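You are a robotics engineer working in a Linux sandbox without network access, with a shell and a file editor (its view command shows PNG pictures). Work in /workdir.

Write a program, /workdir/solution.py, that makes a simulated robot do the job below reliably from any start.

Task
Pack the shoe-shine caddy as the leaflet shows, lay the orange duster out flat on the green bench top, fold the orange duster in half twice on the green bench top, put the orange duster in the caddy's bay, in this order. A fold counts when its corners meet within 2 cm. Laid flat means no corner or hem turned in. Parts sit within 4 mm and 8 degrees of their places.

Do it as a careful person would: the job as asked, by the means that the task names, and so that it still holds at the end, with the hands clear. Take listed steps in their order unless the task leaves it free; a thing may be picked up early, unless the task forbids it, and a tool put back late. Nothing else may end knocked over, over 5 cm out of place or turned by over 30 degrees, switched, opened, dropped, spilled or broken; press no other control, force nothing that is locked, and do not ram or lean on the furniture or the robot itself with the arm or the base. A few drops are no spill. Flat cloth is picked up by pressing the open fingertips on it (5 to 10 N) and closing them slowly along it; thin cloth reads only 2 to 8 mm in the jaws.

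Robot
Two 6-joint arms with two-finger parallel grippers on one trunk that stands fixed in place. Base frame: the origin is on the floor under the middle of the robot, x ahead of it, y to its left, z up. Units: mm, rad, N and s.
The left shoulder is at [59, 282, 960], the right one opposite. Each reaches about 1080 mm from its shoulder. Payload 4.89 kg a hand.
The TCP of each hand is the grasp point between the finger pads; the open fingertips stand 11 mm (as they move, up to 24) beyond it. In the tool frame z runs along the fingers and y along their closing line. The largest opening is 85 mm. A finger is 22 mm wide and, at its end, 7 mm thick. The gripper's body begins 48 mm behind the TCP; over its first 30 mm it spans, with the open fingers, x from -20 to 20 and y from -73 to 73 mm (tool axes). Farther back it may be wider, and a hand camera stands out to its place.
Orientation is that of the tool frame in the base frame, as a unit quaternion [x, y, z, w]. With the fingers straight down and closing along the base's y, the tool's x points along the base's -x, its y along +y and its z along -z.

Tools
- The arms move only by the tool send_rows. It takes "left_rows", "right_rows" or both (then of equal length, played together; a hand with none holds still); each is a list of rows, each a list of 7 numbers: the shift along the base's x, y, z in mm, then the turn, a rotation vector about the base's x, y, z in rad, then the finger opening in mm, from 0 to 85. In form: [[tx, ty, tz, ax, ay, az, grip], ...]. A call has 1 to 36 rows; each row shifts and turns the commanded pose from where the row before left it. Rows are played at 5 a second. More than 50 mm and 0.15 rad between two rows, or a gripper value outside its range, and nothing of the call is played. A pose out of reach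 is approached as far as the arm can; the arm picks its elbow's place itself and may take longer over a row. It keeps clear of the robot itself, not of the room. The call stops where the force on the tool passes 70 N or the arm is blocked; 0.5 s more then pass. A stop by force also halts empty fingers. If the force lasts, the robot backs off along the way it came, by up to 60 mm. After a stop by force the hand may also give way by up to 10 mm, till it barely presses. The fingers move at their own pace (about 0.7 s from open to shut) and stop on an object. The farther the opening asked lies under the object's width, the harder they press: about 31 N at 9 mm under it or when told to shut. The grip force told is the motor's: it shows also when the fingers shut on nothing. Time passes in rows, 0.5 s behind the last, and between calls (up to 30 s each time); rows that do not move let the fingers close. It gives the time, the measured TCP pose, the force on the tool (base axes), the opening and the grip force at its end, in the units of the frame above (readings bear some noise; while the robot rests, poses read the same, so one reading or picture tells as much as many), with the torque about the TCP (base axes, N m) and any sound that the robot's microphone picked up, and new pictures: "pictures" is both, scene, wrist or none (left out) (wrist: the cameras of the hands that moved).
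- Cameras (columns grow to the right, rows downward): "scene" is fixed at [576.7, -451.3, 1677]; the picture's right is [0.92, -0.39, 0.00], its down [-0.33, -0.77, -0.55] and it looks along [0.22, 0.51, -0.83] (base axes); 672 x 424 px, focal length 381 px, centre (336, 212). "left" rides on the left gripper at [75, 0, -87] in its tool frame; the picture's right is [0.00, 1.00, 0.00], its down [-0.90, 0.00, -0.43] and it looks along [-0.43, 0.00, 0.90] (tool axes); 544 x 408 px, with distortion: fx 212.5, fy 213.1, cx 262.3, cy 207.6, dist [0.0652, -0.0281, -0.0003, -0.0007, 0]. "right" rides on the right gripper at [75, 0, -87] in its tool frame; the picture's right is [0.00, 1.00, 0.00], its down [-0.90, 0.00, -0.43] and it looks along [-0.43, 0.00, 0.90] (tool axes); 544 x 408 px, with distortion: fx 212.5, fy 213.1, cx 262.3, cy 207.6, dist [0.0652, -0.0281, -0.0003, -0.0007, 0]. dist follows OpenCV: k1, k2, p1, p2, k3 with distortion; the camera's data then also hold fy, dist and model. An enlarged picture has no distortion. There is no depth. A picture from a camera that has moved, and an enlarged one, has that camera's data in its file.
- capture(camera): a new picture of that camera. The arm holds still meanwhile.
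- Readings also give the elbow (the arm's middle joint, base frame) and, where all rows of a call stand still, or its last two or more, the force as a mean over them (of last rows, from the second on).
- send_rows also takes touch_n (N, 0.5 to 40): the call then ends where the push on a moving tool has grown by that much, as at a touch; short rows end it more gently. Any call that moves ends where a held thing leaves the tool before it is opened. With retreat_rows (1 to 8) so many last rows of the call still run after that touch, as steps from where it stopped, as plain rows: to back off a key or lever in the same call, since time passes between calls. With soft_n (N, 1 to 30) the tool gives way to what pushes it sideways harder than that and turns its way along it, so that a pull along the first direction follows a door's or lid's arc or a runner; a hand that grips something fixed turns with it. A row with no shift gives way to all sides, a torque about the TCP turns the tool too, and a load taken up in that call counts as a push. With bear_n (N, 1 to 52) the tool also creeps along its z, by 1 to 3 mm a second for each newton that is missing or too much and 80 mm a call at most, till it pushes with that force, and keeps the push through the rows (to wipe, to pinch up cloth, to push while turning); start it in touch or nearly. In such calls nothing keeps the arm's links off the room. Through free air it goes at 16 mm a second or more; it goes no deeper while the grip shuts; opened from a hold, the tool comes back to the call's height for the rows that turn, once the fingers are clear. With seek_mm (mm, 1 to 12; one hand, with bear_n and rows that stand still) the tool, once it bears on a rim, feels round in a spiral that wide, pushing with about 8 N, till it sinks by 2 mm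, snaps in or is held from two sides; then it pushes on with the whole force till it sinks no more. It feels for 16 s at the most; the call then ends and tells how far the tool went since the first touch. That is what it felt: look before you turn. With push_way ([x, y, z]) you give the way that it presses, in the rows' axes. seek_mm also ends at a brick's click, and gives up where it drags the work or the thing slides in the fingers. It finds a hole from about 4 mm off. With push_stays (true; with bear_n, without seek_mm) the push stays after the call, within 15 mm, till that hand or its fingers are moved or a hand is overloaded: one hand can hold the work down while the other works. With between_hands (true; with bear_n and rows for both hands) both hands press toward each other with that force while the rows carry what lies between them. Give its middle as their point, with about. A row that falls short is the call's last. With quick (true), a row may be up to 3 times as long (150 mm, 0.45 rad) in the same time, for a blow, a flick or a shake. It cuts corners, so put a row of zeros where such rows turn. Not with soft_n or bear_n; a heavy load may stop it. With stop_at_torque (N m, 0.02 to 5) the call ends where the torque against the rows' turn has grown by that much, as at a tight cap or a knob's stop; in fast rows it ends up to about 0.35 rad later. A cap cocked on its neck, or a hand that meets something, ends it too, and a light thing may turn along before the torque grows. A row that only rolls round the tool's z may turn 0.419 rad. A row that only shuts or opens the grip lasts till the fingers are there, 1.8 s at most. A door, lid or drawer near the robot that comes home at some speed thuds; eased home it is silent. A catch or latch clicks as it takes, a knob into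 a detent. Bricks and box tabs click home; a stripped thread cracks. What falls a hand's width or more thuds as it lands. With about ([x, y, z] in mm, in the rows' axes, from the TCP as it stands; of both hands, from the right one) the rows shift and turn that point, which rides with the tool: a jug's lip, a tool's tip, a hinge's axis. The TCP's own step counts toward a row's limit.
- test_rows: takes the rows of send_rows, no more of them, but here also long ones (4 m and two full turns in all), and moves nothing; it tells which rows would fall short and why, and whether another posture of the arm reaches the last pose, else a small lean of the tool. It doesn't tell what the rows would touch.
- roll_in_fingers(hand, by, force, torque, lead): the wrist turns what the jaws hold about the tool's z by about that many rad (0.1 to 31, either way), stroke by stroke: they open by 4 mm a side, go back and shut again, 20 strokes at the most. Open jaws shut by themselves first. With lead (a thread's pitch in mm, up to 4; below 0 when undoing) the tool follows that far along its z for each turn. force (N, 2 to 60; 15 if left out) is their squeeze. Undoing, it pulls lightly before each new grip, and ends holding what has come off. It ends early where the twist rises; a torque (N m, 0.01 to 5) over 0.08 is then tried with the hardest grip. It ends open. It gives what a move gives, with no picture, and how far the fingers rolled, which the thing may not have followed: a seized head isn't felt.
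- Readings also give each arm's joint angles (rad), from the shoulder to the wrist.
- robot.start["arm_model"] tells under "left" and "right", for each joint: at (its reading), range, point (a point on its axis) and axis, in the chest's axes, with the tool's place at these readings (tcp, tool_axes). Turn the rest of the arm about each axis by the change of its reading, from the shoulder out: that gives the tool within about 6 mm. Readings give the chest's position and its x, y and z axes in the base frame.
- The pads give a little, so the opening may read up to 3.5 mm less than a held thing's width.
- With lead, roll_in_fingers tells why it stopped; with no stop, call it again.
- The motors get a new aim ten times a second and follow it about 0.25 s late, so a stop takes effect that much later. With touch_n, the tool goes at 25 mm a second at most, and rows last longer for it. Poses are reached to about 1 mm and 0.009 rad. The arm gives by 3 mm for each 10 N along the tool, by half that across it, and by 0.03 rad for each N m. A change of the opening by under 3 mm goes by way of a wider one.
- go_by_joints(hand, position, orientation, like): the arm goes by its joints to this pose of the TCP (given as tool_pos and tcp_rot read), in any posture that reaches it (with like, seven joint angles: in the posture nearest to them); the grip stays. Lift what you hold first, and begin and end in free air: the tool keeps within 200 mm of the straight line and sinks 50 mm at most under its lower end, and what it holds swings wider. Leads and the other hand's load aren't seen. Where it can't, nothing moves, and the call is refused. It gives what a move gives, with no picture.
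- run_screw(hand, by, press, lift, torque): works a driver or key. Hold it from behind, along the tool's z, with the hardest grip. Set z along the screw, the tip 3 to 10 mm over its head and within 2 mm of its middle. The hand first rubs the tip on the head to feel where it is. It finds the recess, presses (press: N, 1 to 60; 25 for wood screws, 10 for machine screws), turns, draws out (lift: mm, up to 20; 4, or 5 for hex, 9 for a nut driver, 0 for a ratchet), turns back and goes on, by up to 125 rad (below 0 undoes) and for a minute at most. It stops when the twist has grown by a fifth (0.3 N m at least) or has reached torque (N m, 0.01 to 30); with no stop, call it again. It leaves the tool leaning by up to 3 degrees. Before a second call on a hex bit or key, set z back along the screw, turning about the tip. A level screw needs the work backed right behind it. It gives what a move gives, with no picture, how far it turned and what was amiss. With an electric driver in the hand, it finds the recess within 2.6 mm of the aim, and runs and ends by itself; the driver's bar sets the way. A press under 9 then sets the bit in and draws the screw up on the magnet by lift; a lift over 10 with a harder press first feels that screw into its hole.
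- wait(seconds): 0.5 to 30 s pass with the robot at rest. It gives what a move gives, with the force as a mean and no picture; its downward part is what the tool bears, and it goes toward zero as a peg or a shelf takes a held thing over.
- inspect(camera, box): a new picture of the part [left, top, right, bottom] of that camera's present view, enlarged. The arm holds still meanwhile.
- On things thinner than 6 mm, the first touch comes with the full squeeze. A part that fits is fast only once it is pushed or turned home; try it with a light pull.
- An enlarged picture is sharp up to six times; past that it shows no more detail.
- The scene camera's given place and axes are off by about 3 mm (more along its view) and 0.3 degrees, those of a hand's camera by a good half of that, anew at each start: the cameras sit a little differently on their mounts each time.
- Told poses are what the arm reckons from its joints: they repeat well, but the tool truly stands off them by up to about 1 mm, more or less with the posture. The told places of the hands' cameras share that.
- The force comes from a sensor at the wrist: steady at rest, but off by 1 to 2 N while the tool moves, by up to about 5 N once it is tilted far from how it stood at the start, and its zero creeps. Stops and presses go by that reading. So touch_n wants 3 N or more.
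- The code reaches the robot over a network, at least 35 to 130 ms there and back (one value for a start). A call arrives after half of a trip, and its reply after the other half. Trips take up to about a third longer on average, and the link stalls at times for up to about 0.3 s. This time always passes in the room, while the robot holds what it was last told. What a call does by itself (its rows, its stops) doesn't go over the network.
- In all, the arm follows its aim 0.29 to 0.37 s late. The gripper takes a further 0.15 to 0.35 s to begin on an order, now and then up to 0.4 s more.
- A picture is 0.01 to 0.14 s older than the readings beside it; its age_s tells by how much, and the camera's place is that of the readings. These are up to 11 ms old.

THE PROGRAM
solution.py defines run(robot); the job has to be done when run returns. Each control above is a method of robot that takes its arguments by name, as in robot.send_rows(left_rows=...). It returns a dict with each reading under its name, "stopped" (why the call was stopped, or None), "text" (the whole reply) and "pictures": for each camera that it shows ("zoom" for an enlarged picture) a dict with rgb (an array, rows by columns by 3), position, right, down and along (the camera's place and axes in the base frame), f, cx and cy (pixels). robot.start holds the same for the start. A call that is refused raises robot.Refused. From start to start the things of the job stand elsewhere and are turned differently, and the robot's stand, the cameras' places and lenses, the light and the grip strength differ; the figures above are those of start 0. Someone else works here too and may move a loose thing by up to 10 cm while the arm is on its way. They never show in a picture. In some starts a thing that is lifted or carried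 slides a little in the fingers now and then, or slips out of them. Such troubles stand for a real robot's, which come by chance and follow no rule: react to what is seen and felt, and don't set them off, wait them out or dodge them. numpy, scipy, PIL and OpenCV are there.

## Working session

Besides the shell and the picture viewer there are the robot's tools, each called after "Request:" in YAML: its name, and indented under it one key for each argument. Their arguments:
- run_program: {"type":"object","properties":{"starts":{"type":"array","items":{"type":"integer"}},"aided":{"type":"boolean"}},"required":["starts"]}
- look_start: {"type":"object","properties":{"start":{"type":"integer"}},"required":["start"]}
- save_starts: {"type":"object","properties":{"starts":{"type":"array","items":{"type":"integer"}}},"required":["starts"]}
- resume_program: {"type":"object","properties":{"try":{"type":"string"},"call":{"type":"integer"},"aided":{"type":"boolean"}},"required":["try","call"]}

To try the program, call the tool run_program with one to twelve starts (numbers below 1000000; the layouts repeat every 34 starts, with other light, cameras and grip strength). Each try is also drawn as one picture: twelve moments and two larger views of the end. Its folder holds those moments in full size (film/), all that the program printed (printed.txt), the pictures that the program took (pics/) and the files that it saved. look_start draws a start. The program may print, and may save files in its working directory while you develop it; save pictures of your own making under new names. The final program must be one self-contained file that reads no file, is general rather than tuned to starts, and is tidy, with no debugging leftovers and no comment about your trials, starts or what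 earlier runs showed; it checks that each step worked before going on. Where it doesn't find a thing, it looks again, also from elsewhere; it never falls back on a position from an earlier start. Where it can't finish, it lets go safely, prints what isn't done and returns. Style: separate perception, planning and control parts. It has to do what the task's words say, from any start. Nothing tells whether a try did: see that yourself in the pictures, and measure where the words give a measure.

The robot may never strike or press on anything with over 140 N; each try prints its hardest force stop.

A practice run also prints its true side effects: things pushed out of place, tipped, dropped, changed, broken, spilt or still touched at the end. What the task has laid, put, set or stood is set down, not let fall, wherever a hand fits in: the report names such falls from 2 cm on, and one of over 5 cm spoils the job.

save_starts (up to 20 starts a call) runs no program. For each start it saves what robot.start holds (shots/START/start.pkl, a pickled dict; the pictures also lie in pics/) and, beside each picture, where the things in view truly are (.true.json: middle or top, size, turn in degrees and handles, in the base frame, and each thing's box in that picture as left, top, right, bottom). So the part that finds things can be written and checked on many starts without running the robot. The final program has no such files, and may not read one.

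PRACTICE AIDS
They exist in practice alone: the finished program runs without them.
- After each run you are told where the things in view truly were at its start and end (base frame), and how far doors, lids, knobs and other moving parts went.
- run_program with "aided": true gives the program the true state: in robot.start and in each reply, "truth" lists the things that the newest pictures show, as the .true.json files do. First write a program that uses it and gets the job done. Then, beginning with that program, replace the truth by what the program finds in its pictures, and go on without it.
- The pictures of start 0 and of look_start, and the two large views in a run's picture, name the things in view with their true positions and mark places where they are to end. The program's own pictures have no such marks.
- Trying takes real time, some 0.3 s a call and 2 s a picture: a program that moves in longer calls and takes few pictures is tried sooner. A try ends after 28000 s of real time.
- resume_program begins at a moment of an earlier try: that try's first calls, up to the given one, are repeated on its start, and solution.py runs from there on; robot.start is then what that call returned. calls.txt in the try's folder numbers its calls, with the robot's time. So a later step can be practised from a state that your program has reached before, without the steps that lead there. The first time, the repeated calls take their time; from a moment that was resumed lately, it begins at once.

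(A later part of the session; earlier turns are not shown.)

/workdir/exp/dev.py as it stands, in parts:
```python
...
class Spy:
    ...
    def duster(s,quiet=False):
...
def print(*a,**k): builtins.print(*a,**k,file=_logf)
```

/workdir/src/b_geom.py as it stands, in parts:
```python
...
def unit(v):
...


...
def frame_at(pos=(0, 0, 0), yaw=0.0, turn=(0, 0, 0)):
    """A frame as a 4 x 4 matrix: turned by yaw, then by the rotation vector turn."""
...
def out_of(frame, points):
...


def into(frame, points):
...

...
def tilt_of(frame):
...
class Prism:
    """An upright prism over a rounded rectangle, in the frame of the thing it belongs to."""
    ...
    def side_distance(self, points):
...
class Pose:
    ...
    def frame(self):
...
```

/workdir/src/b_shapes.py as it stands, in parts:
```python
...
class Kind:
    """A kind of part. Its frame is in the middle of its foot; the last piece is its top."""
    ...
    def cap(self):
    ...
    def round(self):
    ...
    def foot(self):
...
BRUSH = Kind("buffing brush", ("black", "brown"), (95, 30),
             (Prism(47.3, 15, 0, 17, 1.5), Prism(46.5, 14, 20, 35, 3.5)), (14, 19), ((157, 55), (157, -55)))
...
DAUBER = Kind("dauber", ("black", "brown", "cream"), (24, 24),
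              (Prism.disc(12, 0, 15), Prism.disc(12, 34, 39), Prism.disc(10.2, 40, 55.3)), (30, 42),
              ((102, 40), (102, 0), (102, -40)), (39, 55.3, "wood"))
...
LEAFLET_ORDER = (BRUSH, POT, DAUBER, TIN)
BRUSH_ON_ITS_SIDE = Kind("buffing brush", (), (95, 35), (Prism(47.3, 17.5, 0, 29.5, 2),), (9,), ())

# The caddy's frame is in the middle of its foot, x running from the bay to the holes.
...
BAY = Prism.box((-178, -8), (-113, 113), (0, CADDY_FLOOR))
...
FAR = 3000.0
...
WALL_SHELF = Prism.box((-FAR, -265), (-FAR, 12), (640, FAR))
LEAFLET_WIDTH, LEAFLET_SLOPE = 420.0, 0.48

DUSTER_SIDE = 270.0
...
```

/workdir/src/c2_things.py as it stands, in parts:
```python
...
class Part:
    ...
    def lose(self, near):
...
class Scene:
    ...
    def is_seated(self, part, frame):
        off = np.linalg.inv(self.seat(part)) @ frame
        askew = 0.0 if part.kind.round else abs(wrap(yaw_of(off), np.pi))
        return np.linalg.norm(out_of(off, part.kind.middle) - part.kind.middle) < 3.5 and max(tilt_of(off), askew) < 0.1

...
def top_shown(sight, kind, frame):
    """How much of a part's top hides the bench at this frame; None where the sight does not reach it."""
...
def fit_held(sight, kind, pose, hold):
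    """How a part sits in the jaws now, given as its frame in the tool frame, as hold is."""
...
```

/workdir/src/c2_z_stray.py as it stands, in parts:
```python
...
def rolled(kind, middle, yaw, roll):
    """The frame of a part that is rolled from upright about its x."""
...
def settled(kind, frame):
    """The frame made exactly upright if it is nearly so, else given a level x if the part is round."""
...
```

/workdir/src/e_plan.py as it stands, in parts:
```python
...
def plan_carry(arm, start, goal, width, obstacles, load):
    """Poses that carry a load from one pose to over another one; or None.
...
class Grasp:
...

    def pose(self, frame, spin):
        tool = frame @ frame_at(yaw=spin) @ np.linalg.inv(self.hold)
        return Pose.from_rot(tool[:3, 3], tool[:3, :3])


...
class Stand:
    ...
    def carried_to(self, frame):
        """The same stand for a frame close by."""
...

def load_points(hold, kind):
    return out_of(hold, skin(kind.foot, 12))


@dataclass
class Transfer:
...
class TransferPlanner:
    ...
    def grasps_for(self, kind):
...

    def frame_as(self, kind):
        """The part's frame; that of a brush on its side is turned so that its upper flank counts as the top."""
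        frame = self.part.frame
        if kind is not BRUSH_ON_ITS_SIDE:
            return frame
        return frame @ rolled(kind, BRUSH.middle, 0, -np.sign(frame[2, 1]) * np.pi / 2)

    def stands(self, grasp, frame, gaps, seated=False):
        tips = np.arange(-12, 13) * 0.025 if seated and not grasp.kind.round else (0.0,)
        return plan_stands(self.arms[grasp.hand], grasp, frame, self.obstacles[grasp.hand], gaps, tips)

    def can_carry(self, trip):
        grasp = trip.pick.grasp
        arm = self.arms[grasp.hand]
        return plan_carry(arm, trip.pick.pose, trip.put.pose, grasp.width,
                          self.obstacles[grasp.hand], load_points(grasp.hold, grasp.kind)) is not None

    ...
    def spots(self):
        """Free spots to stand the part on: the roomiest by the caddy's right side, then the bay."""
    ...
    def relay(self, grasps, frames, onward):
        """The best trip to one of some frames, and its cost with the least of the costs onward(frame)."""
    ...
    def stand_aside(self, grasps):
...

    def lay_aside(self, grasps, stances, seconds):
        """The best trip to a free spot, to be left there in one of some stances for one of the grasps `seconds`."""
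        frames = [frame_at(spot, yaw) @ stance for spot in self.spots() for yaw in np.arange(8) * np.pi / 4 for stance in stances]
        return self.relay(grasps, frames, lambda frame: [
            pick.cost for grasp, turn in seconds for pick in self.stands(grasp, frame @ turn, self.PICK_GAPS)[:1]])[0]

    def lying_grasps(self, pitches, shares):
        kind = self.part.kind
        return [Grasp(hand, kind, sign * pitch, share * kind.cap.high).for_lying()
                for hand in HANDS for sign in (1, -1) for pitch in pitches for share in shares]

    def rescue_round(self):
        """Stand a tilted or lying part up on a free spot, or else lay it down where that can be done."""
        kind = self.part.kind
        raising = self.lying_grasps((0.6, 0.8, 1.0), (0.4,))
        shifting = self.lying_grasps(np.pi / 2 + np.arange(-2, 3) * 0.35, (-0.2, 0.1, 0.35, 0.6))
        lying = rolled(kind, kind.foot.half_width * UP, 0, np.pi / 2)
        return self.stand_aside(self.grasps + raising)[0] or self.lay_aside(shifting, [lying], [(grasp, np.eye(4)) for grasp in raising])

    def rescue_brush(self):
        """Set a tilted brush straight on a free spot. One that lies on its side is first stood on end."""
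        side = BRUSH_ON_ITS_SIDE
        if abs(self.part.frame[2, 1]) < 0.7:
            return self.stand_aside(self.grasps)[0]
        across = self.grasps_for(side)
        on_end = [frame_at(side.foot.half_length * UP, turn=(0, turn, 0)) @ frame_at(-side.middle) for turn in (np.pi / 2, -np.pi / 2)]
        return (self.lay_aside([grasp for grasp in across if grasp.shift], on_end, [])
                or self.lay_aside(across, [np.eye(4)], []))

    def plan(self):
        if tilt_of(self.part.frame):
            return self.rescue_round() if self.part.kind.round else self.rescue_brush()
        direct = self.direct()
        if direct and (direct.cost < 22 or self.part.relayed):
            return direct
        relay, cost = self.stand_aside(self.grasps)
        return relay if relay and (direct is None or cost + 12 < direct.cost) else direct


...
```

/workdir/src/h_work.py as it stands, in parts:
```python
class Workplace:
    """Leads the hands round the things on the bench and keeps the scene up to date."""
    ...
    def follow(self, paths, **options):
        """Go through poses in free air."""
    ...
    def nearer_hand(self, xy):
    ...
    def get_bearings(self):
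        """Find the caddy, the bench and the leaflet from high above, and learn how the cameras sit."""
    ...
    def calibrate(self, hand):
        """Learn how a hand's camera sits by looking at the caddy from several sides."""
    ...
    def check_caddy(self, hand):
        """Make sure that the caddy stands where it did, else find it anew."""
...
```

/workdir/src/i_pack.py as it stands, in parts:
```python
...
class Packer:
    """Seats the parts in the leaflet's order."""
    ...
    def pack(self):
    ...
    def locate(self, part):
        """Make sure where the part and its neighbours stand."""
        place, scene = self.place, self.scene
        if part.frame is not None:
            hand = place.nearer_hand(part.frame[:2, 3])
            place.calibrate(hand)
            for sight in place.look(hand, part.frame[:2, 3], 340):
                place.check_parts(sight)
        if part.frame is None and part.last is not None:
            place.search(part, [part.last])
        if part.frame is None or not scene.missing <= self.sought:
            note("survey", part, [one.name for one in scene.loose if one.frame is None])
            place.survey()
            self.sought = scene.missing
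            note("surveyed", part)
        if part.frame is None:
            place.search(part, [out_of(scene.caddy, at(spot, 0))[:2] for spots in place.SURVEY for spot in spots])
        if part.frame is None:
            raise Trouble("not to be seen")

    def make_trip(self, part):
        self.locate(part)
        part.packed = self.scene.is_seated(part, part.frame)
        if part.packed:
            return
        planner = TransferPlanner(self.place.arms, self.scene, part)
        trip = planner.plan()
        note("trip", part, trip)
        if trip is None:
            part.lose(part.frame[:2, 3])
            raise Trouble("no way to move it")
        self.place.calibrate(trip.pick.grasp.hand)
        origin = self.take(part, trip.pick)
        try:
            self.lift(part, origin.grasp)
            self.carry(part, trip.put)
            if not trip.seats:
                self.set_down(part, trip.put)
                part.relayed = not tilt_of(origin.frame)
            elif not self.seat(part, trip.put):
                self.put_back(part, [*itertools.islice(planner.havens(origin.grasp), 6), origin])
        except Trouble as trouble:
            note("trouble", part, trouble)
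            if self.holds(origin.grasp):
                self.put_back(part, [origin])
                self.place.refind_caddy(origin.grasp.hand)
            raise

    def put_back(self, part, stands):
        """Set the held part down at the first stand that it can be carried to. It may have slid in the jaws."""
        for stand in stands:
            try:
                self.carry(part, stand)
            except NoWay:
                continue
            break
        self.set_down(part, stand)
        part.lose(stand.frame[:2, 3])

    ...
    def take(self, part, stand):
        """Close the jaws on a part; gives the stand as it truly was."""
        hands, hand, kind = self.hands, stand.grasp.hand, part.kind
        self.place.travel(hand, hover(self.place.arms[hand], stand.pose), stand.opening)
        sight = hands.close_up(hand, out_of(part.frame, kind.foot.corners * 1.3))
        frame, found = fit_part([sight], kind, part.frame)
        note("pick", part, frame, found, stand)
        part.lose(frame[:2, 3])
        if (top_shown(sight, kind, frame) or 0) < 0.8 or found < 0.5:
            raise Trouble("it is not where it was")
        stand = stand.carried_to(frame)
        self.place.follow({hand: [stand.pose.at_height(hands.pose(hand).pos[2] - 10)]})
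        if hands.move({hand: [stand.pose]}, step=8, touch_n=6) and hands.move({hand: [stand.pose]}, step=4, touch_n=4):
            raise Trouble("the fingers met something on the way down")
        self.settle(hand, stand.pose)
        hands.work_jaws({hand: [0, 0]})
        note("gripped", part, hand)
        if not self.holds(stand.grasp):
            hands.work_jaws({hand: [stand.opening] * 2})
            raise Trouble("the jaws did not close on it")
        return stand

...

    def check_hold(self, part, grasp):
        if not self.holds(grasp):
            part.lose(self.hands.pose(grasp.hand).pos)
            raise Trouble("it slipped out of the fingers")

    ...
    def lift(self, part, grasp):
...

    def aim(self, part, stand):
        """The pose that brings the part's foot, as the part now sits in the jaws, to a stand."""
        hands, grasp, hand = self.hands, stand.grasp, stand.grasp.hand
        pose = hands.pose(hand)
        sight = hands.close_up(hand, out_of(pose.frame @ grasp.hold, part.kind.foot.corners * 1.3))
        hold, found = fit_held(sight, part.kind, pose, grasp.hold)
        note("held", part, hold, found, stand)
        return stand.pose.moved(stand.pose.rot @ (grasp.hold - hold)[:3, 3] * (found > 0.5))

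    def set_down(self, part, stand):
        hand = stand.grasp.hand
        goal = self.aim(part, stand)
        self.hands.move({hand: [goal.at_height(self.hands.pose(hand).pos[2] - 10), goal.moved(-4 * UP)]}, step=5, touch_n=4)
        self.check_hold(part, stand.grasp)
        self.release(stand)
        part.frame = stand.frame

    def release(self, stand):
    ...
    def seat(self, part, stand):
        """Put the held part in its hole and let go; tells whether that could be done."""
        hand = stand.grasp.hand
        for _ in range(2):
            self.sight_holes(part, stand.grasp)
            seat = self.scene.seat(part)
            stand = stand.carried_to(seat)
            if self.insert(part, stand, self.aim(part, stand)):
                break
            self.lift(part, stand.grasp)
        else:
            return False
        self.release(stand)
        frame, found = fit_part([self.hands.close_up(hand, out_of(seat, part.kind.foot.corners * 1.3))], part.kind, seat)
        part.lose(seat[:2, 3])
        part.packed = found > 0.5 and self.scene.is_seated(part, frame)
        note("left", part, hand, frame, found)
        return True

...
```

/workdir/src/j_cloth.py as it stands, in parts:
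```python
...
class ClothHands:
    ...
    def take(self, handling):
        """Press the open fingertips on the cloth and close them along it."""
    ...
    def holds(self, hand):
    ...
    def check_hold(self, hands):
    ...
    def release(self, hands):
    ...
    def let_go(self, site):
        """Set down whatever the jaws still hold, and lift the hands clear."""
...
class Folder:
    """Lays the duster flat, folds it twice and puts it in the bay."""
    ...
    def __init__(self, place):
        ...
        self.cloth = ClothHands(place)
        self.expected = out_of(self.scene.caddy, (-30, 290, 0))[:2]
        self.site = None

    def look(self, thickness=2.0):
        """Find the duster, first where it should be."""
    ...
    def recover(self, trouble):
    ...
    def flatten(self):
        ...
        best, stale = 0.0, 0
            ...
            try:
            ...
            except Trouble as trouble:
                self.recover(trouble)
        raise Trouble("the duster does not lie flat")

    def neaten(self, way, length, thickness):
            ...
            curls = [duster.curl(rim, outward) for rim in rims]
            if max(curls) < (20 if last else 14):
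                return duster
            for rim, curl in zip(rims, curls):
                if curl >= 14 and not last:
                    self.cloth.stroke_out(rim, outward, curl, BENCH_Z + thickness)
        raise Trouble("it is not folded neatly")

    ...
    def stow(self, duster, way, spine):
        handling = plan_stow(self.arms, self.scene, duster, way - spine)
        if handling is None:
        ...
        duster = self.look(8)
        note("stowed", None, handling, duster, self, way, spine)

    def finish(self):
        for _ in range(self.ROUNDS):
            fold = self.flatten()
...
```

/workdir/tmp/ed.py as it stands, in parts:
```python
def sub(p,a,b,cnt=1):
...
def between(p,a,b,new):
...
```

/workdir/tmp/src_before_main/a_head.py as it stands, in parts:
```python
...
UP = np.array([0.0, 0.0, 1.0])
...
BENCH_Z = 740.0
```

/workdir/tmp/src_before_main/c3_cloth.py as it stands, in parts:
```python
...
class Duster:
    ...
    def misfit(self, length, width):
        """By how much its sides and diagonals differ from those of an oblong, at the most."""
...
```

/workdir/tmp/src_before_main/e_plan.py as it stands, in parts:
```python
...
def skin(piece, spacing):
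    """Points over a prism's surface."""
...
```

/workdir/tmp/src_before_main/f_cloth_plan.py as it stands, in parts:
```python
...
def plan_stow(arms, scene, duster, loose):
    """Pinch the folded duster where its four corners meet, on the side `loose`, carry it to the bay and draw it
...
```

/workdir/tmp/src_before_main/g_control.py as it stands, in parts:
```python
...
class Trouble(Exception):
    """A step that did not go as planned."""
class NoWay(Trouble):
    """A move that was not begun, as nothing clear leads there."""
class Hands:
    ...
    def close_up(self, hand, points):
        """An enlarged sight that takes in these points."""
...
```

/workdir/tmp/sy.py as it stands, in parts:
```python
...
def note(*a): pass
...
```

```bash
cd /workdir; cat src/c3_cloth.py; cat tmp/dry.py tmp/sy.py tmp/s1.py tmp/common.py
```

```text
# ======================================================================================
# Perception: the duster
# ======================================================================================

ALONG_HEM = 13.0  # from a corner to the middle of the fingers that work on it
FLAT = 10.0  # how far a hem or corner of the flat duster may seem to fall short


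def orangeness(rgb):
    """Above zero on the duster, below it on the green bench; half-way at the border."""
    rgb = rgb.astype(np.float32)
    return (rgb[..., 0] - 1.1 * rgb[..., 1]) / (rgb[..., 0] + rgb[..., 1] + 20.0)


@dataclass
class Corner:
    """A sharp tip of the duster's outline. Its two sides run from it in the outline's sense."""
    tip: np.ndarray
    before: np.ndarray
    after: np.ndarray
    score: float

    @property
    def inward(self):
        return unit(self.before + self.after)


def trace_outline(mask, grid):
    """The largest outline of a mask, anticlockwise in the base frame, a point each mm."""
    contours, _ = cv2.findContours(mask.astype(np.uint8), cv2.RETR_EXTERNAL, cv2.CHAIN_APPROX_NONE)
    if not contours:
        return None
    line = grid.place(max(contours, key=cv2.contourArea)[:, 0, ::-1])
    if len(line) < 50:
        return None
    line = ndimage.gaussian_filter1d(line, 1.0, axis=0, mode="wrap")
    if cv2.contourArea(line.astype(np.float32), True) < 0:
        line = line[::-1]
    line = np.vstack([line, line[:1]])
    run = np.r_[0, np.cumsum(np.linalg.norm(np.diff(line, axis=0), axis=1))]
    marks = np.arange(0, run[-1], 1.0)
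    return np.c_[np.interp(marks, run, line[:, 0]), np.interp(marks, run, line[:, 1])]


def fit_line(points):
    """A point of the line, its way from the first point to the last, and the misfit."""
    middle = points.mean(0)
    _, spread, axes = np.linalg.svd(points - middle, full_matrices=False)
    way = axes[0] * np.sign((points[-1] - points[0]) @ axes[0])
    return middle, way, spread[1] / np.sqrt(len(points))


def cross2(a, b):
    return a[..., 0] * b[..., 1] - a[..., 1] * b[..., 0]


def find_corners(outline):
    """The outline's tips, best first: sharp, square ones with straight sides score near 1."""
    count = len(outline)
    back, forth = np.roll(outline, 9, 0) - outline, np.roll(outline, -9, 0) - outline
    bend = np.pi - np.arctan2(cross2(forth, back), np.sum(forth * back, 1)) % (2 * np.pi)
    peaks = (bend == ndimage.maximum_filter1d(bend, 19, mode="wrap")) & (bend > 0.6)
    corners = []
    for i in np.flatnonzero(peaks):
        sides = [outline[(i + sense * np.arange(4, 46)) % count] for sense in (-1, 1)]
        (a, way_a, _), (b, way_b, _) = [fit_line(side[:16]) for side in sides]
        if cross2(way_b, way_a) < 0.25:
            continue
        tip = a + way_a * cross2(b - a, way_b) / cross2(way_a, way_b)
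        (_, before, misfit_a), (_, after, misfit_b) = [fit_line(side) for side in sides]
        opening = np.arctan2(cross2(after, before), after @ before)
        blunt = max(np.linalg.norm(outline - tip, axis=1).min() - 1.0, 0.0)
        skew = (opening - np.pi / 2) / (0.3 if opening > np.pi / 2 else 0.5)
        flaws = skew ** 2 + (blunt / 1.5) ** 2 + (misfit_a ** 2 + misfit_b ** 2) / 1.2 ** 2
        corners.append(Corner(tip if blunt < 3 else outline[i], before, after, float(1 / (1 + flaws))))
    return sorted(corners, key=lambda corner: -corner.score)


@dataclass
class Flaw:
    """A hem or corner that falls short of the full square."""
    way: np.ndarray  # out of the square
    depth: float
    spots: list  # points of the square's rim, each with the depth there


@dataclass
class Duster:
    """The duster as it shows from above."""
    outline: np.ndarray
    whole: bool = True  # whether the sight took in all of it
    shadows: callable = None  # gives how dark the thin shadows on it are, at some points

    @staticmethod
    def oblong(middle, way, length, width):
        """How it would show, neatly folded."""
        rim = Prism(length / 2, width / 2, 0, 0).rim(0)[:, :2]
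        outline = np.linspace(rim, np.roll(rim, -1, 0), 100, endpoint=False).swapaxes(0, 1).reshape(-1, 2)
        return Duster(middle + outline @ turn2(angle_of(way)).T)

    @cached_property
    def share(self):
        """The part of its full area that it covers."""
        return cv2.contourArea(self.outline.astype(np.float32)) / DUSTER_SIDE ** 2

    @cached_property
    def middle(self):
        return (self.outline.min(0) + self.outline.max(0)) / 2

    @cached_property
    def corners(self):
        return find_corners(self.outline)

    @cached_property
    def yaws(self):
        """The ways out of the four sides of the smallest box round it."""
        return np.radians(cv2.minAreaRect(self.outline.astype(np.float32))[2]) + np.arange(4) * np.pi / 2

    @cached_property
    def tips(self):
        """The outermost points toward the corners of that box, anticlockwise."""
        return self.outline[(self.outline @ heading(self.yaws + np.pi / 4)).argmax(0)]

    @property
    def sides(self):
        return np.linalg.norm(np.roll(self.tips, -1, 0) - self.tips, axis=1)

    @property
    def side_middles(self):
        return (np.roll(self.tips, -1, 0) + self.tips) / 2

    @property
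    def diagonals(self):
        return np.linalg.norm(self.tips[:2] - self.tips[2:], axis=1)

    def inset(self, point):
        """How far a point lies inside its outline."""
        return cv2.pointPolygonTest(self.outline.astype(np.float32), tuple(map(float, point)), True)

    def misfit(self, length, width):
        """By how much its sides and diagonals differ from those of an oblong, at the most."""
        return max(np.abs(np.sort(self.sides) - (width, width, length, length)).max(),
                   np.abs(self.diagonals - np.hypot(length, width)).max())

    @property
    def open(self):
        """Whether it lies spread out, but for its hems and corners."""
        return self.share > 0.78 and self.sides.min() > 0.7 * DUSTER_SIDE and self.sides.max() < DUSTER_SIDE + 25

    def reach(self, yaw, across):
        """Where the outline begins and ends along a way, on a line so far to its left."""
        local = self.outline @ turn2(yaw)
        off = np.abs(local[:, 1] - across)
        along = local[off < off.min() + 1.0, 0]
        return along.min(), along.max()

    @cached_property
    def flaws(self):
        """How far each hem and each corner may be turned in. What a width lacks is laid to both its ends."""
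        flaws = []
        for yaw in self.yaws:
            across = self.outline @ left_of(heading(yaw))
            stations = np.linspace(across.min() + 18, across.max() - 18, 4)
            spans = np.array([self.reach(yaw, y) for y in stations])
            depths = DUSTER_SIDE - np.ptp(spans, axis=1)
            rim = np.c_[spans[:, 0] + DUSTER_SIDE, stations] @ turn2(yaw).T
            flaws.append(Flaw(heading(yaw), depths[1:3].max(), [spot for spot in zip(rim, depths) if spot[1] > 4]))
        for yaw in self.yaws + np.pi / 4:
            chord = (self.outline @ heading(yaw)).max() - 20
            low, high = self.reach(yaw - np.pi / 2, chord)
            depth = (high - low) / 2 - 20
            flaws.append(Flaw(heading(yaw), depth, [(turn2(yaw) @ (chord + 20 + depth, -(low + high) / 2), depth)]))
        return flaws

    def flap_shows(self, flaw):
        """Whether something lies turned in on top there: its edge then casts a shadow."""
        aside = np.arange(-10, 11, 5)[:, None] * left_of(flaw.way)
        bands = (rim - (depth + np.arange(3, depth + 14))[:, None, None] * flaw.way + aside for rim, depth in flaw.spots)
        return any(np.median(self.shadows(band).max(0)) > 0.1 for band in bands)

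    @property
    def turned_in(self):
        if not self.open:
            return np.inf
        return max(0.7 * self.misfit(DUSTER_SIDE, DUSTER_SIDE), *(flaw.depth for flaw in self.flaws))

    def lanes(self, way):
        """The ends and the middle of the side that faces a way, and the way square out of that side."""
        side = np.argmax((self.side_middles - self.middle) @ way)
        a, b = self.tips[side], self.tips[(side + 1) % 4]
        along = unit(b - a)
        return [a + ALONG_HEM * along, (a + b) / 2, b - ALONG_HEM * along], -left_of(along)

    def curl(self, rim, outward):
        """How far in from a point of the rim the shadow of a turned-back hem or fold lies; 0 if there is none."""
        depths = np.arange(6, 92)
        lane = rim - depths[:, None, None] * outward + np.arange(-6, 7, 3)[:, None] * left_of(outward)
        shadow = np.median(ndimage.maximum_filter1d(self.shadows(lane), 5, axis=0), axis=1)
        return depths[shadow > 0.14].max(initial=2) - 2


def thin_shadows(rgb, mask):
    """How much darker than its surroundings each pixel well inside a mask is."""
    light = cv2.GaussianBlur(np.log(rgb[..., :2].sum(2, dtype=np.float32) + 10), (0, 0), 1.0)
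    core = ndimage.binary_erosion(mask, iterations=4)
    return (ndimage.grey_closing(light * core, 11) - light) * core


def find_duster(sight, scene, z):
    """The duster's outline on the level plane at height z, or None."""
    hidden, wooden = sight.hidden.copy(), np.zeros_like(sight.hidden)
    for frame, piece in scene.things():
        sight.cover(wooden if piece in (BAY, *BAY_WALLS) else hidden, out_of(frame, piece.corners))
    orange = sight.likeness["orange"]
    if not (orange > 0.7).any():
        return None
    warmth = sight.tones[..., 1] + 0.35 * sight.tones[..., 0]  # the same in light and in shade
    warmer_than_wood = warmth - np.median(warmth[orange > 0.7]) + 0.1
    dye = np.where(wooden, warmer_than_wood > 0, orange + sight.likeness["brown"] + sight.likeness["red"])
    border = np.where(wooden, warmer_than_wood, orangeness(sight.rgb) - 0.03)

    def dyed_patch(grid, iterations):
        points = grid.points(z)
        dyed = (sight.sample(dye, points) > 0.5) & sight.shows(points, hidden) & scene.on_bench(points[..., :2], -3)
        return largest_patch(ndimage.binary_opening(dyed, iterations=iterations)), points

    coarse = Grid(scene.bench - 20, scene.bench + BENCH_SIZE, 4.0)
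    patch, points = dyed_patch(coarse, 1)
    if sight.sample(orange, points)[patch].sum() * coarse.step ** 2 < 2000:
        return None
    grid = Grid(points[patch].min(0)[:2] - 120, points[patch].max(0)[:2] + 120, 1.0)
    patch, points = dyed_patch(grid, 2)
    mask = ndimage.binary_dilation(patch, iterations=4) & (sight.sample(border, points) > 0)
    mask = ndimage.binary_opening(ndimage.binary_fill_holes(ndimage.binary_closing(mask, iterations=2)))
    outline = trace_outline(mask, grid)
    cut = ndimage.binary_dilation(mask, iterations=3) & ~sight.shows(points)
    shadows = partial(grid.read, thin_shadows(sight.sample(sight.rgb, points), mask))
    return None if outline is None else Duster(outline, not cut.any(), shadows)
"""dry run: fake robot with exact kinematics, true perception"""
from common import *
import time,pl1
exec(load_src())
np.set_printoptions(precision=1,suppress=True,linewidth=200)
def note(tag,*a):
    if tag=='trouble': print('   trouble',a[0].name,a[1])
class Fake:
    def __init__(s,i):
        s.start=start(i); s.arms={h:Arm(s.start,h) for h in HANDS}; s.r=dict(s.start); s.rows=0; s.calls=0; s.pics=0
        s.pose={h:s.arms[h].pose_from(s.start,h) for h in HANDS}
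    def send_rows(s,**k):
        r=dict(s.r); s.calls+=1
        for h in HANDS:
            rows=k.get(h+'_rows')
            if not rows: continue
            p=s.pose[h]
            for row in rows:
                p=Pose.from_rot(p.pos+row[:3],Rotation.from_rotvec(row[3:6]).as_matrix()@p.rot,p.yaw)
                if s.arms[h].solve(p) is None: print('   OUT OF REACH',h,p); break
                s.pose[h]=p
            p=s.pose[h]; j=s.arms[h].solve(p)[0]
            r[h+'_tool_pos']=p.pos; r[h+'_tcp_rot']=Rotation.from_matrix(p.rot).as_quat(); r[h+'_joint angles']=np.insert(j,2,0); r[h+'_gripper_width']=rows[-1][6] or 30
            n=len(rows)
        s.rows+=n; r['stopped']=None; s.r=r; return r
class FS:
    hidden=None
    def cover(s,*a): pass
def fs(s,*a): s.robot.pics+=1; return FS()
Hands.sight=fs; Hands.close_up=fs
Packer.holds=lambda s,g: s.hands.opening[g.hand]==0
T=None
find_caddy=lambda s:(T.caddy,1.0); find_bench=lambda s:T.bench
def find_leaflet(s,sc): return [(f,Prism(**p.__dict__ if 0 else {k:getattr(p,k) for k in('half_length','half_width','low','high','rounding','middle')})) for f,p in T.leaflet]
fit_mount=lambda s,c:(np.eye(4),c,1.0); fit_caddy=lambda s,c:(c,1.0); fit_part=lambda s,k,f:(f,1.0); top_shown=lambda *a:1.0; fit_held=lambda s,k,p,h:(h,1.0)
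def read_dots(s,sc):
    for p,q in zip(sc.parts,T.parts): p.hole=q.hole
def find_parts(s,sc):
    for p,q in zip(sc.parts,T.parts):
        if p.frame is None and not p.packed:
            p.frame=q.frame
            if p.frame is None: p.packed=True; print('   (no truth for',p.name,')')
if __name__=='__main__':
  for i in map(int,sys.argv[1:]):
    T=pl1.true_scene(i); R=Fake(i); place=Workplace(R); t0=time.time()
    try:
        place.get_bearings(); place.calibrate('right'); read_dots(0,place.scene); find_parts(0,place.scene); place.survey(); Packer(place).pack(); res='ok'
    except Trouble as e: res='GAVE UP '+str(e)
    print(i,res,f'cpu {time.time()-t0:.0f}s rows {R.rows} calls {R.calls} pics {R.pics}',flush=True)
from common import *
import time
exec(load_src())
np.set_printoptions(precision=1,suppress=True,linewidth=200)
def note(*a): pass
def mk_sight(d):
    s=Sight.__new__(Sight); s.__dict__.update(d); return s
def load(runs='089'):
    out=[]
    for f in sorted(glob.glob(f'/workdir/runs/{runs}_start*/stray.pkl')):
        for e in pickle.load(open(f,'rb')): e['run']=f.split('/')[-2]; out.append(e)
    return out
ALL=[(k,c) for k in LEAFLET_ORDER for c in k.colours]
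def scene_for(e):
    """the scene of a record; parts that the harness skipped are put back where they truly are, as far as known"""
    names=[f'{c} {k.name}' for k,c in ALL]
    txt=open(f"/workdir/runs/{e['run']}/dev.txt").read(); txt=txt[:txt.index(f"[{e['n']} ")]
    gone=[n for n in names if f'SKIPPED the {n} ' in txt]; kc=[x for x,n in zip(ALL,names) if n not in gone]
    sc=Scene([Part(k,c,fr,h,packed=p) for (k,c),(fr,h,p) in zip(kc,e['parts'])],e['caddy'],e['bench'],[(f,Prism(*p)) for f,p in e['leaflet']])
    return sc,[p for p in sc.parts if p.name==e['name']][0],gone
def crop(s,m,R=60,N=150):
    px=s.project(np.array(m,float)[None])[0]; Q=R*s.focal[0]/np.linalg.norm(m-s.origin); M=np.float32([[N/2/Q,0,N/2-px[0]*N/2/Q],[0,N/2/Q,N/2-px[1]*N/2/Q]]); return cv2.warpAffine(s.rgb,M,(N,N),flags=cv2.INTER_AREA),M
if __name__=='__main__':
    E=load(); seen=set(); G=[]
    for e in E:
        key=(e['run'],e['name'],tuple(np.round(np.array(e['truth']['centre'])/6)))
        if np.linalg.norm(e['xy']-e['truth']['centre'][:2])<42 and key not in seen and len(e['sights'])>1: seen.add(key); G.append(e)
    B=[e for e in E if np.linalg.norm(e['xy']-e['truth']['centre'][:2])>60 and len(e['sights'])>1]; seen=set(); B2=[]
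    for e in B:
        key=(e['run'],e['name'],tuple(np.round(e['xy']/80)))
        if key not in seen: seen.add(key); B2.append(e)
    print(len(E),len(G),len(B2)); pickle.dump(G,open('good.pkl','wb')); pickle.dump(B2,open('bad.pkl','wb'))
    ims=[]
    for i,e in enumerate(G):
        im,_=crop(mk_sight(e['sights'][0]),np.array(e['truth']['centre']),58,130); cv2.putText(im,f"{i} t{e['truth']['tilt']}",(2,12),0,.4,(255,255,0)); ims.append(im)
    sheet(ims,12)
from common import *
import time,pl1
exec(load_src())
np.set_printoptions(precision=2,suppress=True,linewidth=200)
def scene_of(i,packed=True):
    T=pl1.true_scene(i); sc=Scene([Part(k,c,q.frame,q.hole,packed=packed) for (k,c),q in zip([(k,c) for k in LEAFLET_ORDER for c in k.colours],T.parts)],T.caddy,T.bench)
    sc.leaflet=[(f,Prism(**{k:getattr(p,k) for k in('half_length','half_width','low','high','rounding','middle')})) for f,p in T.leaflet]; return sc
def rect(c,yaw,a,b):
    r=Prism(a/2,b/2,0,0).rim(0)[:,:2]; r=np.linspace(r,np.roll(r,-1,0),200,endpoint=False).transpose(1,0,2).reshape(-1,2); return Duster(c+r@turn2(yaw).T,True)
if __name__=='__main__':
  for i in map(int,sys.argv[1:]):
    sc=scene_of(i); s=start(i); arms={h:Arm(s,h) for h in HANDS}; t0=time.time()
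    d={**truth(i),**truth(i+34)}['orange duster']; site=next(find_sites(arms,sc,np.array(d['centre'][:2])),None); t1=time.time()
    out=f"{i} {(sc.bench+BENCH_SIZE/2).astype(int)} site {site.middle-sc.caddy[:2,3]} {site.yaw}"
    h=plan_fold(arms,sc,rect(site.middle,site.yaw,270,270),0)
    if h:
        w=h.pinches['left'].inward; out+=f" f1 way {w} cost {h.cost:.1f}"; c=site.middle+w*67
        h=plan_fold(arms,sc,rect(c,angle_of(w),138,270),1)
    if h:
        (hand,p),=h.pinches.items(); out+=f" f2 {hand} {p.inward} {h.cost:.1f}"; c=c+p.inward*67
        h=plan_stow(arms,sc,rect(c,angle_of(w),138,138),-p.inward)
    if h: out+=f" stow {list(h.grips)} {h.cost:.1f}"
    print(out,f'{t1-t0:.0f}s {time.time()-t1:.0f}s',flush=True)
import glob,pickle,json,os,sys
def load_src(*names):
    return ''.join(open(f).read() for f in sorted(glob.glob('/workdir/src/*.py')) if not names or os.path.basename(f)[0] in names)
def truth(i):
    T={}
    for c in ('scene','left','right'):
        for t in json.load(open(f'/workdir/shots/{i}/pics/000_{c}.true.json'))['things']: T[t['name']]=t
    return T
def start(i): return pickle.load(open(f'/workdir/shots/{i}/start.pkl','rb'))
def sheet(ims,cols,out='/workdir/tmp/a.png'):
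    import numpy as np,cv2
    H=max(i.shape[0] for i in ims);W=max(i.shape[1] for i in ims)
    rows=(len(ims)+cols-1)//cols
    M=np.zeros((rows*H,cols*W,3),np.uint8)
    for k,i in enumerate(ims): M[k//cols*H:k//cols*H+i.shape[0],k%cols*W:k%cols*W+i.shape[1]]=i if i.ndim==3 else i[...,None]
    cv2.imwrite(out,M[:,:,::-1])
```

```bash
cd /workdir/tmp; cat ed.py; python3 - <<'EOF'
from ed import *
sub('src/b_shapes.py','''BRUSH_ON_ITS_SIDE = Kind("buffing brush", (), (95, 35), (Prism(47.3, 17.5, 0, 29.5, 2),), (9,), ())
''','''# A brush that has rolled over is handled as a block whose top is the face that lies uppermost.
BRUSH_ON_ITS_SIDE = Kind("buffing brush", (), (95, 35), (Prism(47.3, 17.5, 0, 29.5, 2),), (9,), ())
BRUSH_ON_ITS_BACK = Kind("buffing brush", (), (95, 30), (Prism(47.3, 15, 0, 35, 2),), (14,), ())
''')
between('src/e_plan.py','    def frame_as(self, kind):','    def stands(self, grasp','''    @property
    def quarter_turns(self):
        """How often a brush has rolled over, from -2 to 2."""
        return round(np.arctan2(-self.part.frame[2, 1], self.part.frame[2, 2]) / (np.pi / 2))

    def frame_as(self, kind):
        """The frame that the part has when it is handled as this kind."""
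        if kind is self.part.kind:
            return self.part.frame
        return self.part.frame @ rolled(kind, BRUSH.middle, 0, self.quarter_turns * np.pi / 2)

''')
between('src/e_plan.py','    def rescue_brush(self):','    def plan(self):','''    def rescue_brush(self):
        """Set a tilted brush straight on a free spot. One that has rolled over is first stood on end."""
        if abs(self.part.frame[2, 0]) > 0.75 or not self.quarter_turns:
            return self.stand_aside(self.grasps)[0]
        block = BRUSH_ON_ITS_SIDE if self.quarter_turns % 2 else BRUSH_ON_ITS_BACK
        grasps = self.grasps_for(block)
        raising, righting = ([grasp for grasp in some if grasp.shift and abs(grasp.pitch) > 0.5] for some in (grasps, self.grasps))
        on_end = [frame_at(block.foot.half_length * UP, turn=(0, turn, 0)) @ frame_at(-block.middle) for turn in (np.pi / 2, -np.pi / 2)]
        as_brush = np.linalg.inv(self.frame_as(block)) @ self.part.frame
        return self.lay_aside(raising, on_end, righting, as_brush) or self.lay_aside(grasps, [np.eye(4)], raising)

''')
between('src/e_plan.py','    def lay_aside(self, grasps','    def lying_grasps','''    def lay_aside(self, grasps, stances, seconds, turn=np.eye(4)):
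        """The best trip to a free spot, to be left there in one of some stances for one of the grasps `seconds`.
        turn leads from the frame of the first grasps to that of the second."""
        frames = [frame_at(spot, yaw) @ stance for spot in self.spots() for yaw in np.arange(8) * np.pi / 4 for stance in stances]
        return self.relay(grasps, frames, lambda frame: [
            pick.cost for grasp in seconds for pick in self.stands(grasp, frame @ turn, self.PICK_GAPS)[:1]])[0]

''')
sub('src/e_plan.py','self.lay_aside(shifting, [lying], [(grasp, np.eye(4)) for grasp in raising])','self.lay_aside(shifting, [lying], raising)')
sub('src/c2_things.py','part.kind.middle) < 3.5 and','part.kind.middle) < 4.5 and')

P='src/i_pack.py'
sub(P,'''            hand = place.nearer_hand(part.frame[:2, 3])
            place.calibrate(hand)
            for sight in place.look(hand, part.frame[:2, 3], 340):''','''            for sight in place.look(place.nearer_hand(part.frame[:2, 3]), part.frame[:2, 3], 340):''')
sub(P,'''        self.place.calibrate(trip.pick.grasp.hand)
        origin = self.take(part, trip.pick)
        try:
            self.lift(part, origin.grasp)
            self.carry(part, trip.put)
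            if not trip.seats:
                self.set_down(part, trip.put)
                part.relayed = not tilt_of(origin.frame)
''','''        before = part.frame
        origin = self.take(part, trip.pick)
        try:
            self.carry(part, trip.put)
            if not trip.seats:
                self.set_down(part, trip.put)
                part.frame, part.relayed = settled(part.kind, trip.motion @ before), not tilt_of(before)
''')
sub(P,'''        note("pick", part, frame, found, stand)
        part.lose(frame[:2, 3])
        if (top_shown(sight, kind, frame) or 0) < 0.8 or found < 0.5:
            raise Trouble("it is not where it was")
        stand = stand.carried_to(frame)
''','''        note("pick", part, frame, found, stand)
        stand = stand.carried_to(frame @ np.linalg.inv(part.frame) @ stand.frame)
        part.lose(out_of(frame, kind.middle))
        if (top_shown(sight, kind, frame) or 0) < 0.8 or found < 0.5:
            raise Trouble("it is not where it was")
''')
between(P,'    def check_hold(self, part, grasp):','    def aim(self','''    def check_hold(self, part, grasp, behind=0.0):
        if not self.holds(grasp):
            part.lose(self.hands.pose(grasp.hand).pos + behind)
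            raise Trouble("it slipped out of the fingers")

    def convey(self, part, grasp, way):
        """Follow a way with the held part. The hand stops a little after a part has left it."""
        start = self.hands.pose(grasp.hand).pos
        try:
            self.place.follow({grasp.hand: way}, step=25, rest=1)
        finally:
            back = start - self.hands.pose(grasp.hand).pos
            self.check_hold(part, grasp, unit(back) * min(np.linalg.norm(back), 40))

    def carry(self, part, stand):
        """Bring the held part over a stand; high over the bench while other parts might stand anywhere."""
        grasp, hand = stand.grasp, stand.grasp.hand
        obstacles = self.place.obstacles(hand, but=part) + [ANY_PART] * bool(self.scene.missing - {part})
        way = plan_carry(self.place.arms[hand], self.hands.pose(hand), stand.pose, grasp.width, obstacles, grasp.load)
        if way is None:
            raise NoWay("no clear way to carry it")
        self.convey(part, grasp, way)

''')
sub(P,'''        sight = hands.close_up(hand, out_of(pose.frame @ grasp.hold, part.kind.foot.corners * 1.3))
        hold, found = fit_held(sight, part.kind, pose, grasp.hold)''','''        sight = hands.close_up(hand, out_of(pose.frame @ grasp.hold, grasp.kind.foot.corners * 1.3))
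        hold, found = fit_held(sight, grasp.kind, pose, grasp.hold)''')
sub(P,'''        self.release(stand)
        part.frame = stand.frame
''','''        self.release(stand)
''')
sub(P,'''            self.lift(part, stand.grasp)
        else:''','''            self.carry(part, stand)
        else:''')
sub('src/b_shapes.py','''LEAFLET_WIDTH,''','''ANY_PART = (frame_at(BENCH_Z * UP), Prism.box((-FAR, FAR), (-FAR, FAR), (0, DAUBER.cap.high)))
LEAFLET_WIDTH,''')
E='src/e_plan.py'
sub(E,'''def load_points(hold, kind):
    return out_of(hold, skin(kind.foot, 12))


''','')
sub(E,'''    def pose(self, frame, spin):''','''    @property
    def load(self):
        """Points over the held part, in the tool frame."""
        return out_of(self.hold, skin(self.kind.foot, 12))

    def pose(self, frame, spin):''')
sub(E,'''        arm = self.arms[grasp.hand]
        return plan_carry(arm, trip.pick.pose, trip.put.pose, grasp.width,
                          self.obstacles[grasp.hand], load_points(grasp.hold, grasp.kind)) is not None''','''        return plan_carry(self.arms[grasp.hand], trip.pick.pose, trip.put.pose, grasp.width,
                          self.obstacles[grasp.hand], grasp.load) is not None''')

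J='src/j_cloth.py'
sub('src/c3_cloth.py','''    @cached_property
    def yaws(self):
        """The ways out of the four sides of the smallest box round it."""
        return np.radians(cv2.minAreaRect(self.outline.astype(np.float32))[2]) + np.arange(4) * np.pi / 2
''','''    @cached_property
    def box(self):
        """The sides and the turn of the smallest box round it."""
        _, sides, degrees = cv2.minAreaRect(self.outline.astype(np.float32))
        return sides, np.radians(degrees)

    @property
    def yaws(self):
        """The ways out of the four sides of that box."""
        return self.box[1] + np.arange(4) * np.pi / 2
''')
sub('src/c3_cloth.py','''    @property
    def open(self):''','''    def is_folded(self, length, slack=0.0):
        """Whether its outline is that of the duster folded to this length: once, or twice."""
        half = DUSTER_SIDE / 2
        if length > half:
            return self.misfit(length, half) < 18 + slack
        return self.misfit(half, half) < 25 and max(self.box[0]) < half + 9.5 + slack

    def lies_in_bay(self, caddy):
        outline = into(caddy, np.c_[self.outline, np.zeros(len(self.outline))])
        return BAY.side_distance(outline).max() < 4 and 0.2 < self.share < 0.28 and self.misfit(DUSTER_SIDE / 2, DUSTER_SIDE / 2) < 28

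    @property
    def open(self):''')
sub(J,'''            if max(curls) < (20 if last else 14):
                return duster
''','''            if max(curls) < (20 if last else 14):
                if duster.is_folded(length, self.slack):
                    return duster
                break
''')
sub(J,'''        self.site = None
''','''        self.site = None
        self.slack = 0.0  # a fold is judged less strictly each time that it has to be done over
''')
sub(J,'''        handling = plan_stow(self.arms''','''        self.place.check_caddy(self.place.nearer_hand(self.scene.caddy[:2, 3]))
        handling = plan_stow(self.arms''')
sub(J,'''        note("stowed", None, handling, duster, self, way, spine)
''','''        note("stowed", None, handling, duster, self, way, spine)
        if not duster.lies_in_bay(self.scene.caddy):
            raise Trouble("it does not lie folded in the bay")
''')
sub(J,'''                self.recover(trouble)
        raise Trouble("the duster is not folded in the bay")''','''                self.recover(trouble)
                self.slack += 1.0
        raise Trouble("the duster is not folded in the bay")''')
EOF
cat > /workdir/src/z_main.py <<'EOF'


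# ======================================================================================
# The whole job
# ======================================================================================

def run(robot):
    place = Workplace(robot)
    try:
        place.get_bearings()
        Packer(place).pack()
        Folder(place).finish()
        print("Done: the caddy is packed, and the duster lies folded in its bay.")
    except (Trouble, robot.Refused) as trouble:
        place.let_go()
        undone = [f"packing the {part.name}" for part in place.scene.loose] + ["folding and stowing the duster"]
        print(f"Stopped: {trouble}. Not done: {', '.join(undone)}.")
EOF
cd /workdir; grep -n "lift\b" src/i_pack.py; grep -n "def let_go" -A6 src/i_pack.py; sed -n 1,150p src/c1_see.py
```

```text
def sub(p,a,b,cnt=1):
    p='/workdir/'+p.replace('../',''); s=open(p).read(); assert a in s,(p,a); open(p,'w').write(s.replace(a,b,cnt))
def between(p,a,b,new):
    p='/workdir/'+p.replace('../',''); s=open(p).read(); i=s.index(a); j=s.index(b,i+1) if b else len(s); open(p,'w').write(s[:i]+new+s[j:])
34:    def let_go(self):
35-        for hand in HANDS:
36-            if self.hands.pose(hand).pos[2] < BENCH_Z + 140:
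37-                self.place.rise(hand, 90)
38-
39-    def locate(self, part):
40-        """Make sure where the part and its neighbours stand."""


# ======================================================================================
# Perception: colours and outlines
# ======================================================================================

EDGE_CONTRAST = 0.035


class Sight(View):
    """A view in which each pixel is weighed against the known colours."""

    @cached_property
    def tones(self):
        """Each pixel in the measures of COLOURS."""
        rgb = cv2.GaussianBlur(self.rgb.astype(np.float32), (0, 0), 0.7)
        red, green, blue = np.moveaxis(rgb, -1, 0)
        bench = (green > 1.1 * red) & (green > 1.06 * blue) & (green > 35)
        base = np.median(rgb[bench], 0) if bench.mean() > 0.01 else np.array([100.0, 125.0, 97.0])
        logs = np.log(rgb + 8) - np.log(base + 8)
        return np.dstack([logs.mean(2), logs[..., 0] - logs[..., 1], logs[..., 2] - logs[..., 1]]
                         ).astype(np.float32)

    @cached_property
    def likeness(self):
        """For each known colour, how surely each pixel is of it, from 0 to 1."""
        odds = {name: np.exp(-0.5 * colour_misfit(self.tones, name)) for name in COLOURS}
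        total = sum(odds.values()) + 1e-3
        return {name: (odd / total).astype(np.float32) for name, odd in odds.items()}


def colour_misfit(tones, name):
    """How ill tones fit a colour that shade may darken and gloss may take part of the way to cream."""
    matt = np.float32(COLOURS[name])
    slack = 0.07 + 0.11 * np.hypot(*matt[1:])
    misfits = []
    for gloss in (0.0,) if name in ("wood", "cream", "orange") else (0.0, 0.25, 0.5):
        light, red, blue = np.moveaxis(tones - matt - gloss * (np.float32(COLOURS["cream"]) - matt), -1, 0)
        misfits.append((light / np.where(light < 0, 0.45, 0.3)) ** 2
                       + (red ** 2 + blue ** 2) / slack ** 2 + 2 * gloss)
    return np.minimum.reduce(misfits)


def colour_map(sights, points, colour):
    """How surely the points are of a colour in every sight that shows them; NaN where none does."""
    maps = [np.where(sight.shows(points), sight.sample(sight.likeness[colour], points), np.nan)
            for sight in sights]
    return np.fmin.reduce(maps)


def top_map(sights, points, colour):
    """How surely the points lie on something of a colour. Gloss only adds light, so the colour is
    judged in the sight that shows each point darkest."""
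    lights = np.array([np.where(sight.shows(points), sight.sample(sight.tones[..., 0], points), np.inf)
                       for sight in sights])
    colours = np.array([colour_map([sight], points, colour) for sight in sights])
    bare = np.fmax.reduce([colour_map([sight], points, "green") for sight in sights])
    return (1 - bare) * np.take_along_axis(colours, lights.argmin(0)[None], 0)[0]


def search_shape(shown, grid, shape, yaws, allowed=True):
    """Where a flat shape best fills a colour map and its surroundings don't: score, place, yaw."""
    reach = int((np.hypot(shape.half_length, shape.half_width) + 6 * grid.step) / grid.step)
    offsets = (np.stack(np.indices((2 * reach + 1,) * 2), -1) - reach) * grid.step
    seen, shown = np.isfinite(shown).astype(np.float32), np.nan_to_num(shown).astype(np.float32)

    def mean_over(kernel):
        kernel = (kernel / kernel.sum()).astype(np.float32)
        total, share = (cv2.filter2D(image, -1, kernel, borderType=cv2.BORDER_CONSTANT)
                        for image in (shown, seen))
        return total / np.maximum(share, 0.7)

    best = (-1.0, None, 0.0)
    for yaw in yaws:
        beyond = shape.side_distance(offsets @ turn2(yaw)) / grid.step
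        score = np.where(allowed, mean_over(beyond < -0.5) - mean_over((beyond > 1) & (beyond < 5)), -1.0)
        cell = np.unravel_index(score.argmax(), score.shape)
        if score[cell] > best[0]:
            best = (float(score[cell]), grid.place(cell), yaw)
    return best


def line_points(view, frame, corners, hidden):
    """Points along the convex outline of some corners, and its outward normals in the picture."""
    pixels = view.project(out_of(frame, corners))
    hull = cv2.convexHull(pixels.astype(np.float32), returnPoints=False)[:, 0]
    ends = np.roll(hull, -1)
    sides = pixels[ends] - pixels[hull]
    lengths = np.linalg.norm(sides, axis=1)
    run = np.r_[0, np.cumsum(lengths)]
    marks = np.arange(0.5, run[-1], max(4.0, run[-1] / 160))
    side = np.searchsorted(run, marks) - 1
    share = ((marks - run[side]) / lengths[side])[:, None]
    points = corners[hull[side]] * (1 - share) + corners[ends[side]] * share
    normals = sides[side, ::-1] * [1, -1] / lengths[side, None]
    shown = view.shows(out_of(frame, points), hidden)
    return points[shown], normals[shown]


def outline_points(view, frame, pieces, hidden, rims=()):
    """What the view should show of a thing's outlines: those of its pieces and of some flat rims."""
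    lines = [line_points(view, frame, rim, hidden) for rim in rims]
    hidden = hidden.copy()
    eye = into(frame, view.origin)
    for piece in sorted(pieces, key=lambda piece: piece.distance(eye)):
        lines.append(line_points(view, frame, piece.corners, hidden))
        view.cover(hidden, out_of(frame, piece.corners))
    return [np.vstack(column) for column in zip(*lines)]


def nearest_edges(view, places, normals, reach):
    """The pixels where the colour changes most, up to reach mm along each normal; mm a pixel; and whether
    that change is an edge's."""
    scale = np.maximum((places - view.origin) @ view.axes[2], 1.0) / view.focal[0]
    steps = np.linspace(-1, 1, 41)
    probes = steps * (reach / scale + 1.0)[:, None]
    pixels = (view.project(places)[:, None] + probes[..., None] * normals[:, None]).astype(np.float32)
    roots = cv2.GaussianBlur(np.sqrt(view.rgb.astype(np.float32) + 8), (0, 0), 0.9)
    change = np.gradient(cv2.remap(roots, pixels[..., 0], pixels[..., 1], cv2.INTER_CUBIC), axis=1)
    change = ndimage.gaussian_filter1d(change, 1.5, axis=1)
    strength = np.abs(change.mean(2)) + 3 * change.std(2)
    best = (strength * (1 - 0.5 * steps ** 2)).argmax(1)
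    return pixels[np.arange(len(best)), best], scale, strength.max(1) > EDGE_CONTRAST


def fit_outlines(views, frame_for, spread, pieces, rims=(), reaches=(4.0, 2.5, 1.5, 1.5)):
    """Fit a thing's outlines to the views. frame_for(values, view) is its frame for some values,
    which are expected within spread of zero. Gives the values and the share of outline found."""
    values, spread = np.zeros(len(spread)), np.array(spread, float)
    for reach in reaches:
        found = []
        for view in views:
            frame = frame_for(values, view)
            points, normals = outline_points(view, frame, pieces, view.hidden, rims)
            if len(points):
                found.append((view, points, normals, *nearest_edges(view, out_of(frame, points), normals, reach)))
        if sum(len(one[1]) for one in found) < 15:
            return values, 0.0

        def gaps(values):
            return np.concatenate([np.sum((view.project(out_of(frame_for(values, view), points)) - pixels)
                                          * normals, 1) * scale for view, points, normals, pixels, scale, _ in found])

        def misfits(values):
            gap = gaps(values) / (0.3 * reach)
            return np.r_[0.5 * np.sign(gap) * np.sqrt(np.log1p(gap ** 2)), values / spread]

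        values = optimize.least_squares(misfits, values, x_scale=spread, max_nfev=20).x
    scales, clear = (np.concatenate([one[column] for one in found]) for column in (4, 5))
    return values, float(np.mean(clear & (np.abs(gaps(values)) < np.maximum(scales, 0.8))))
```

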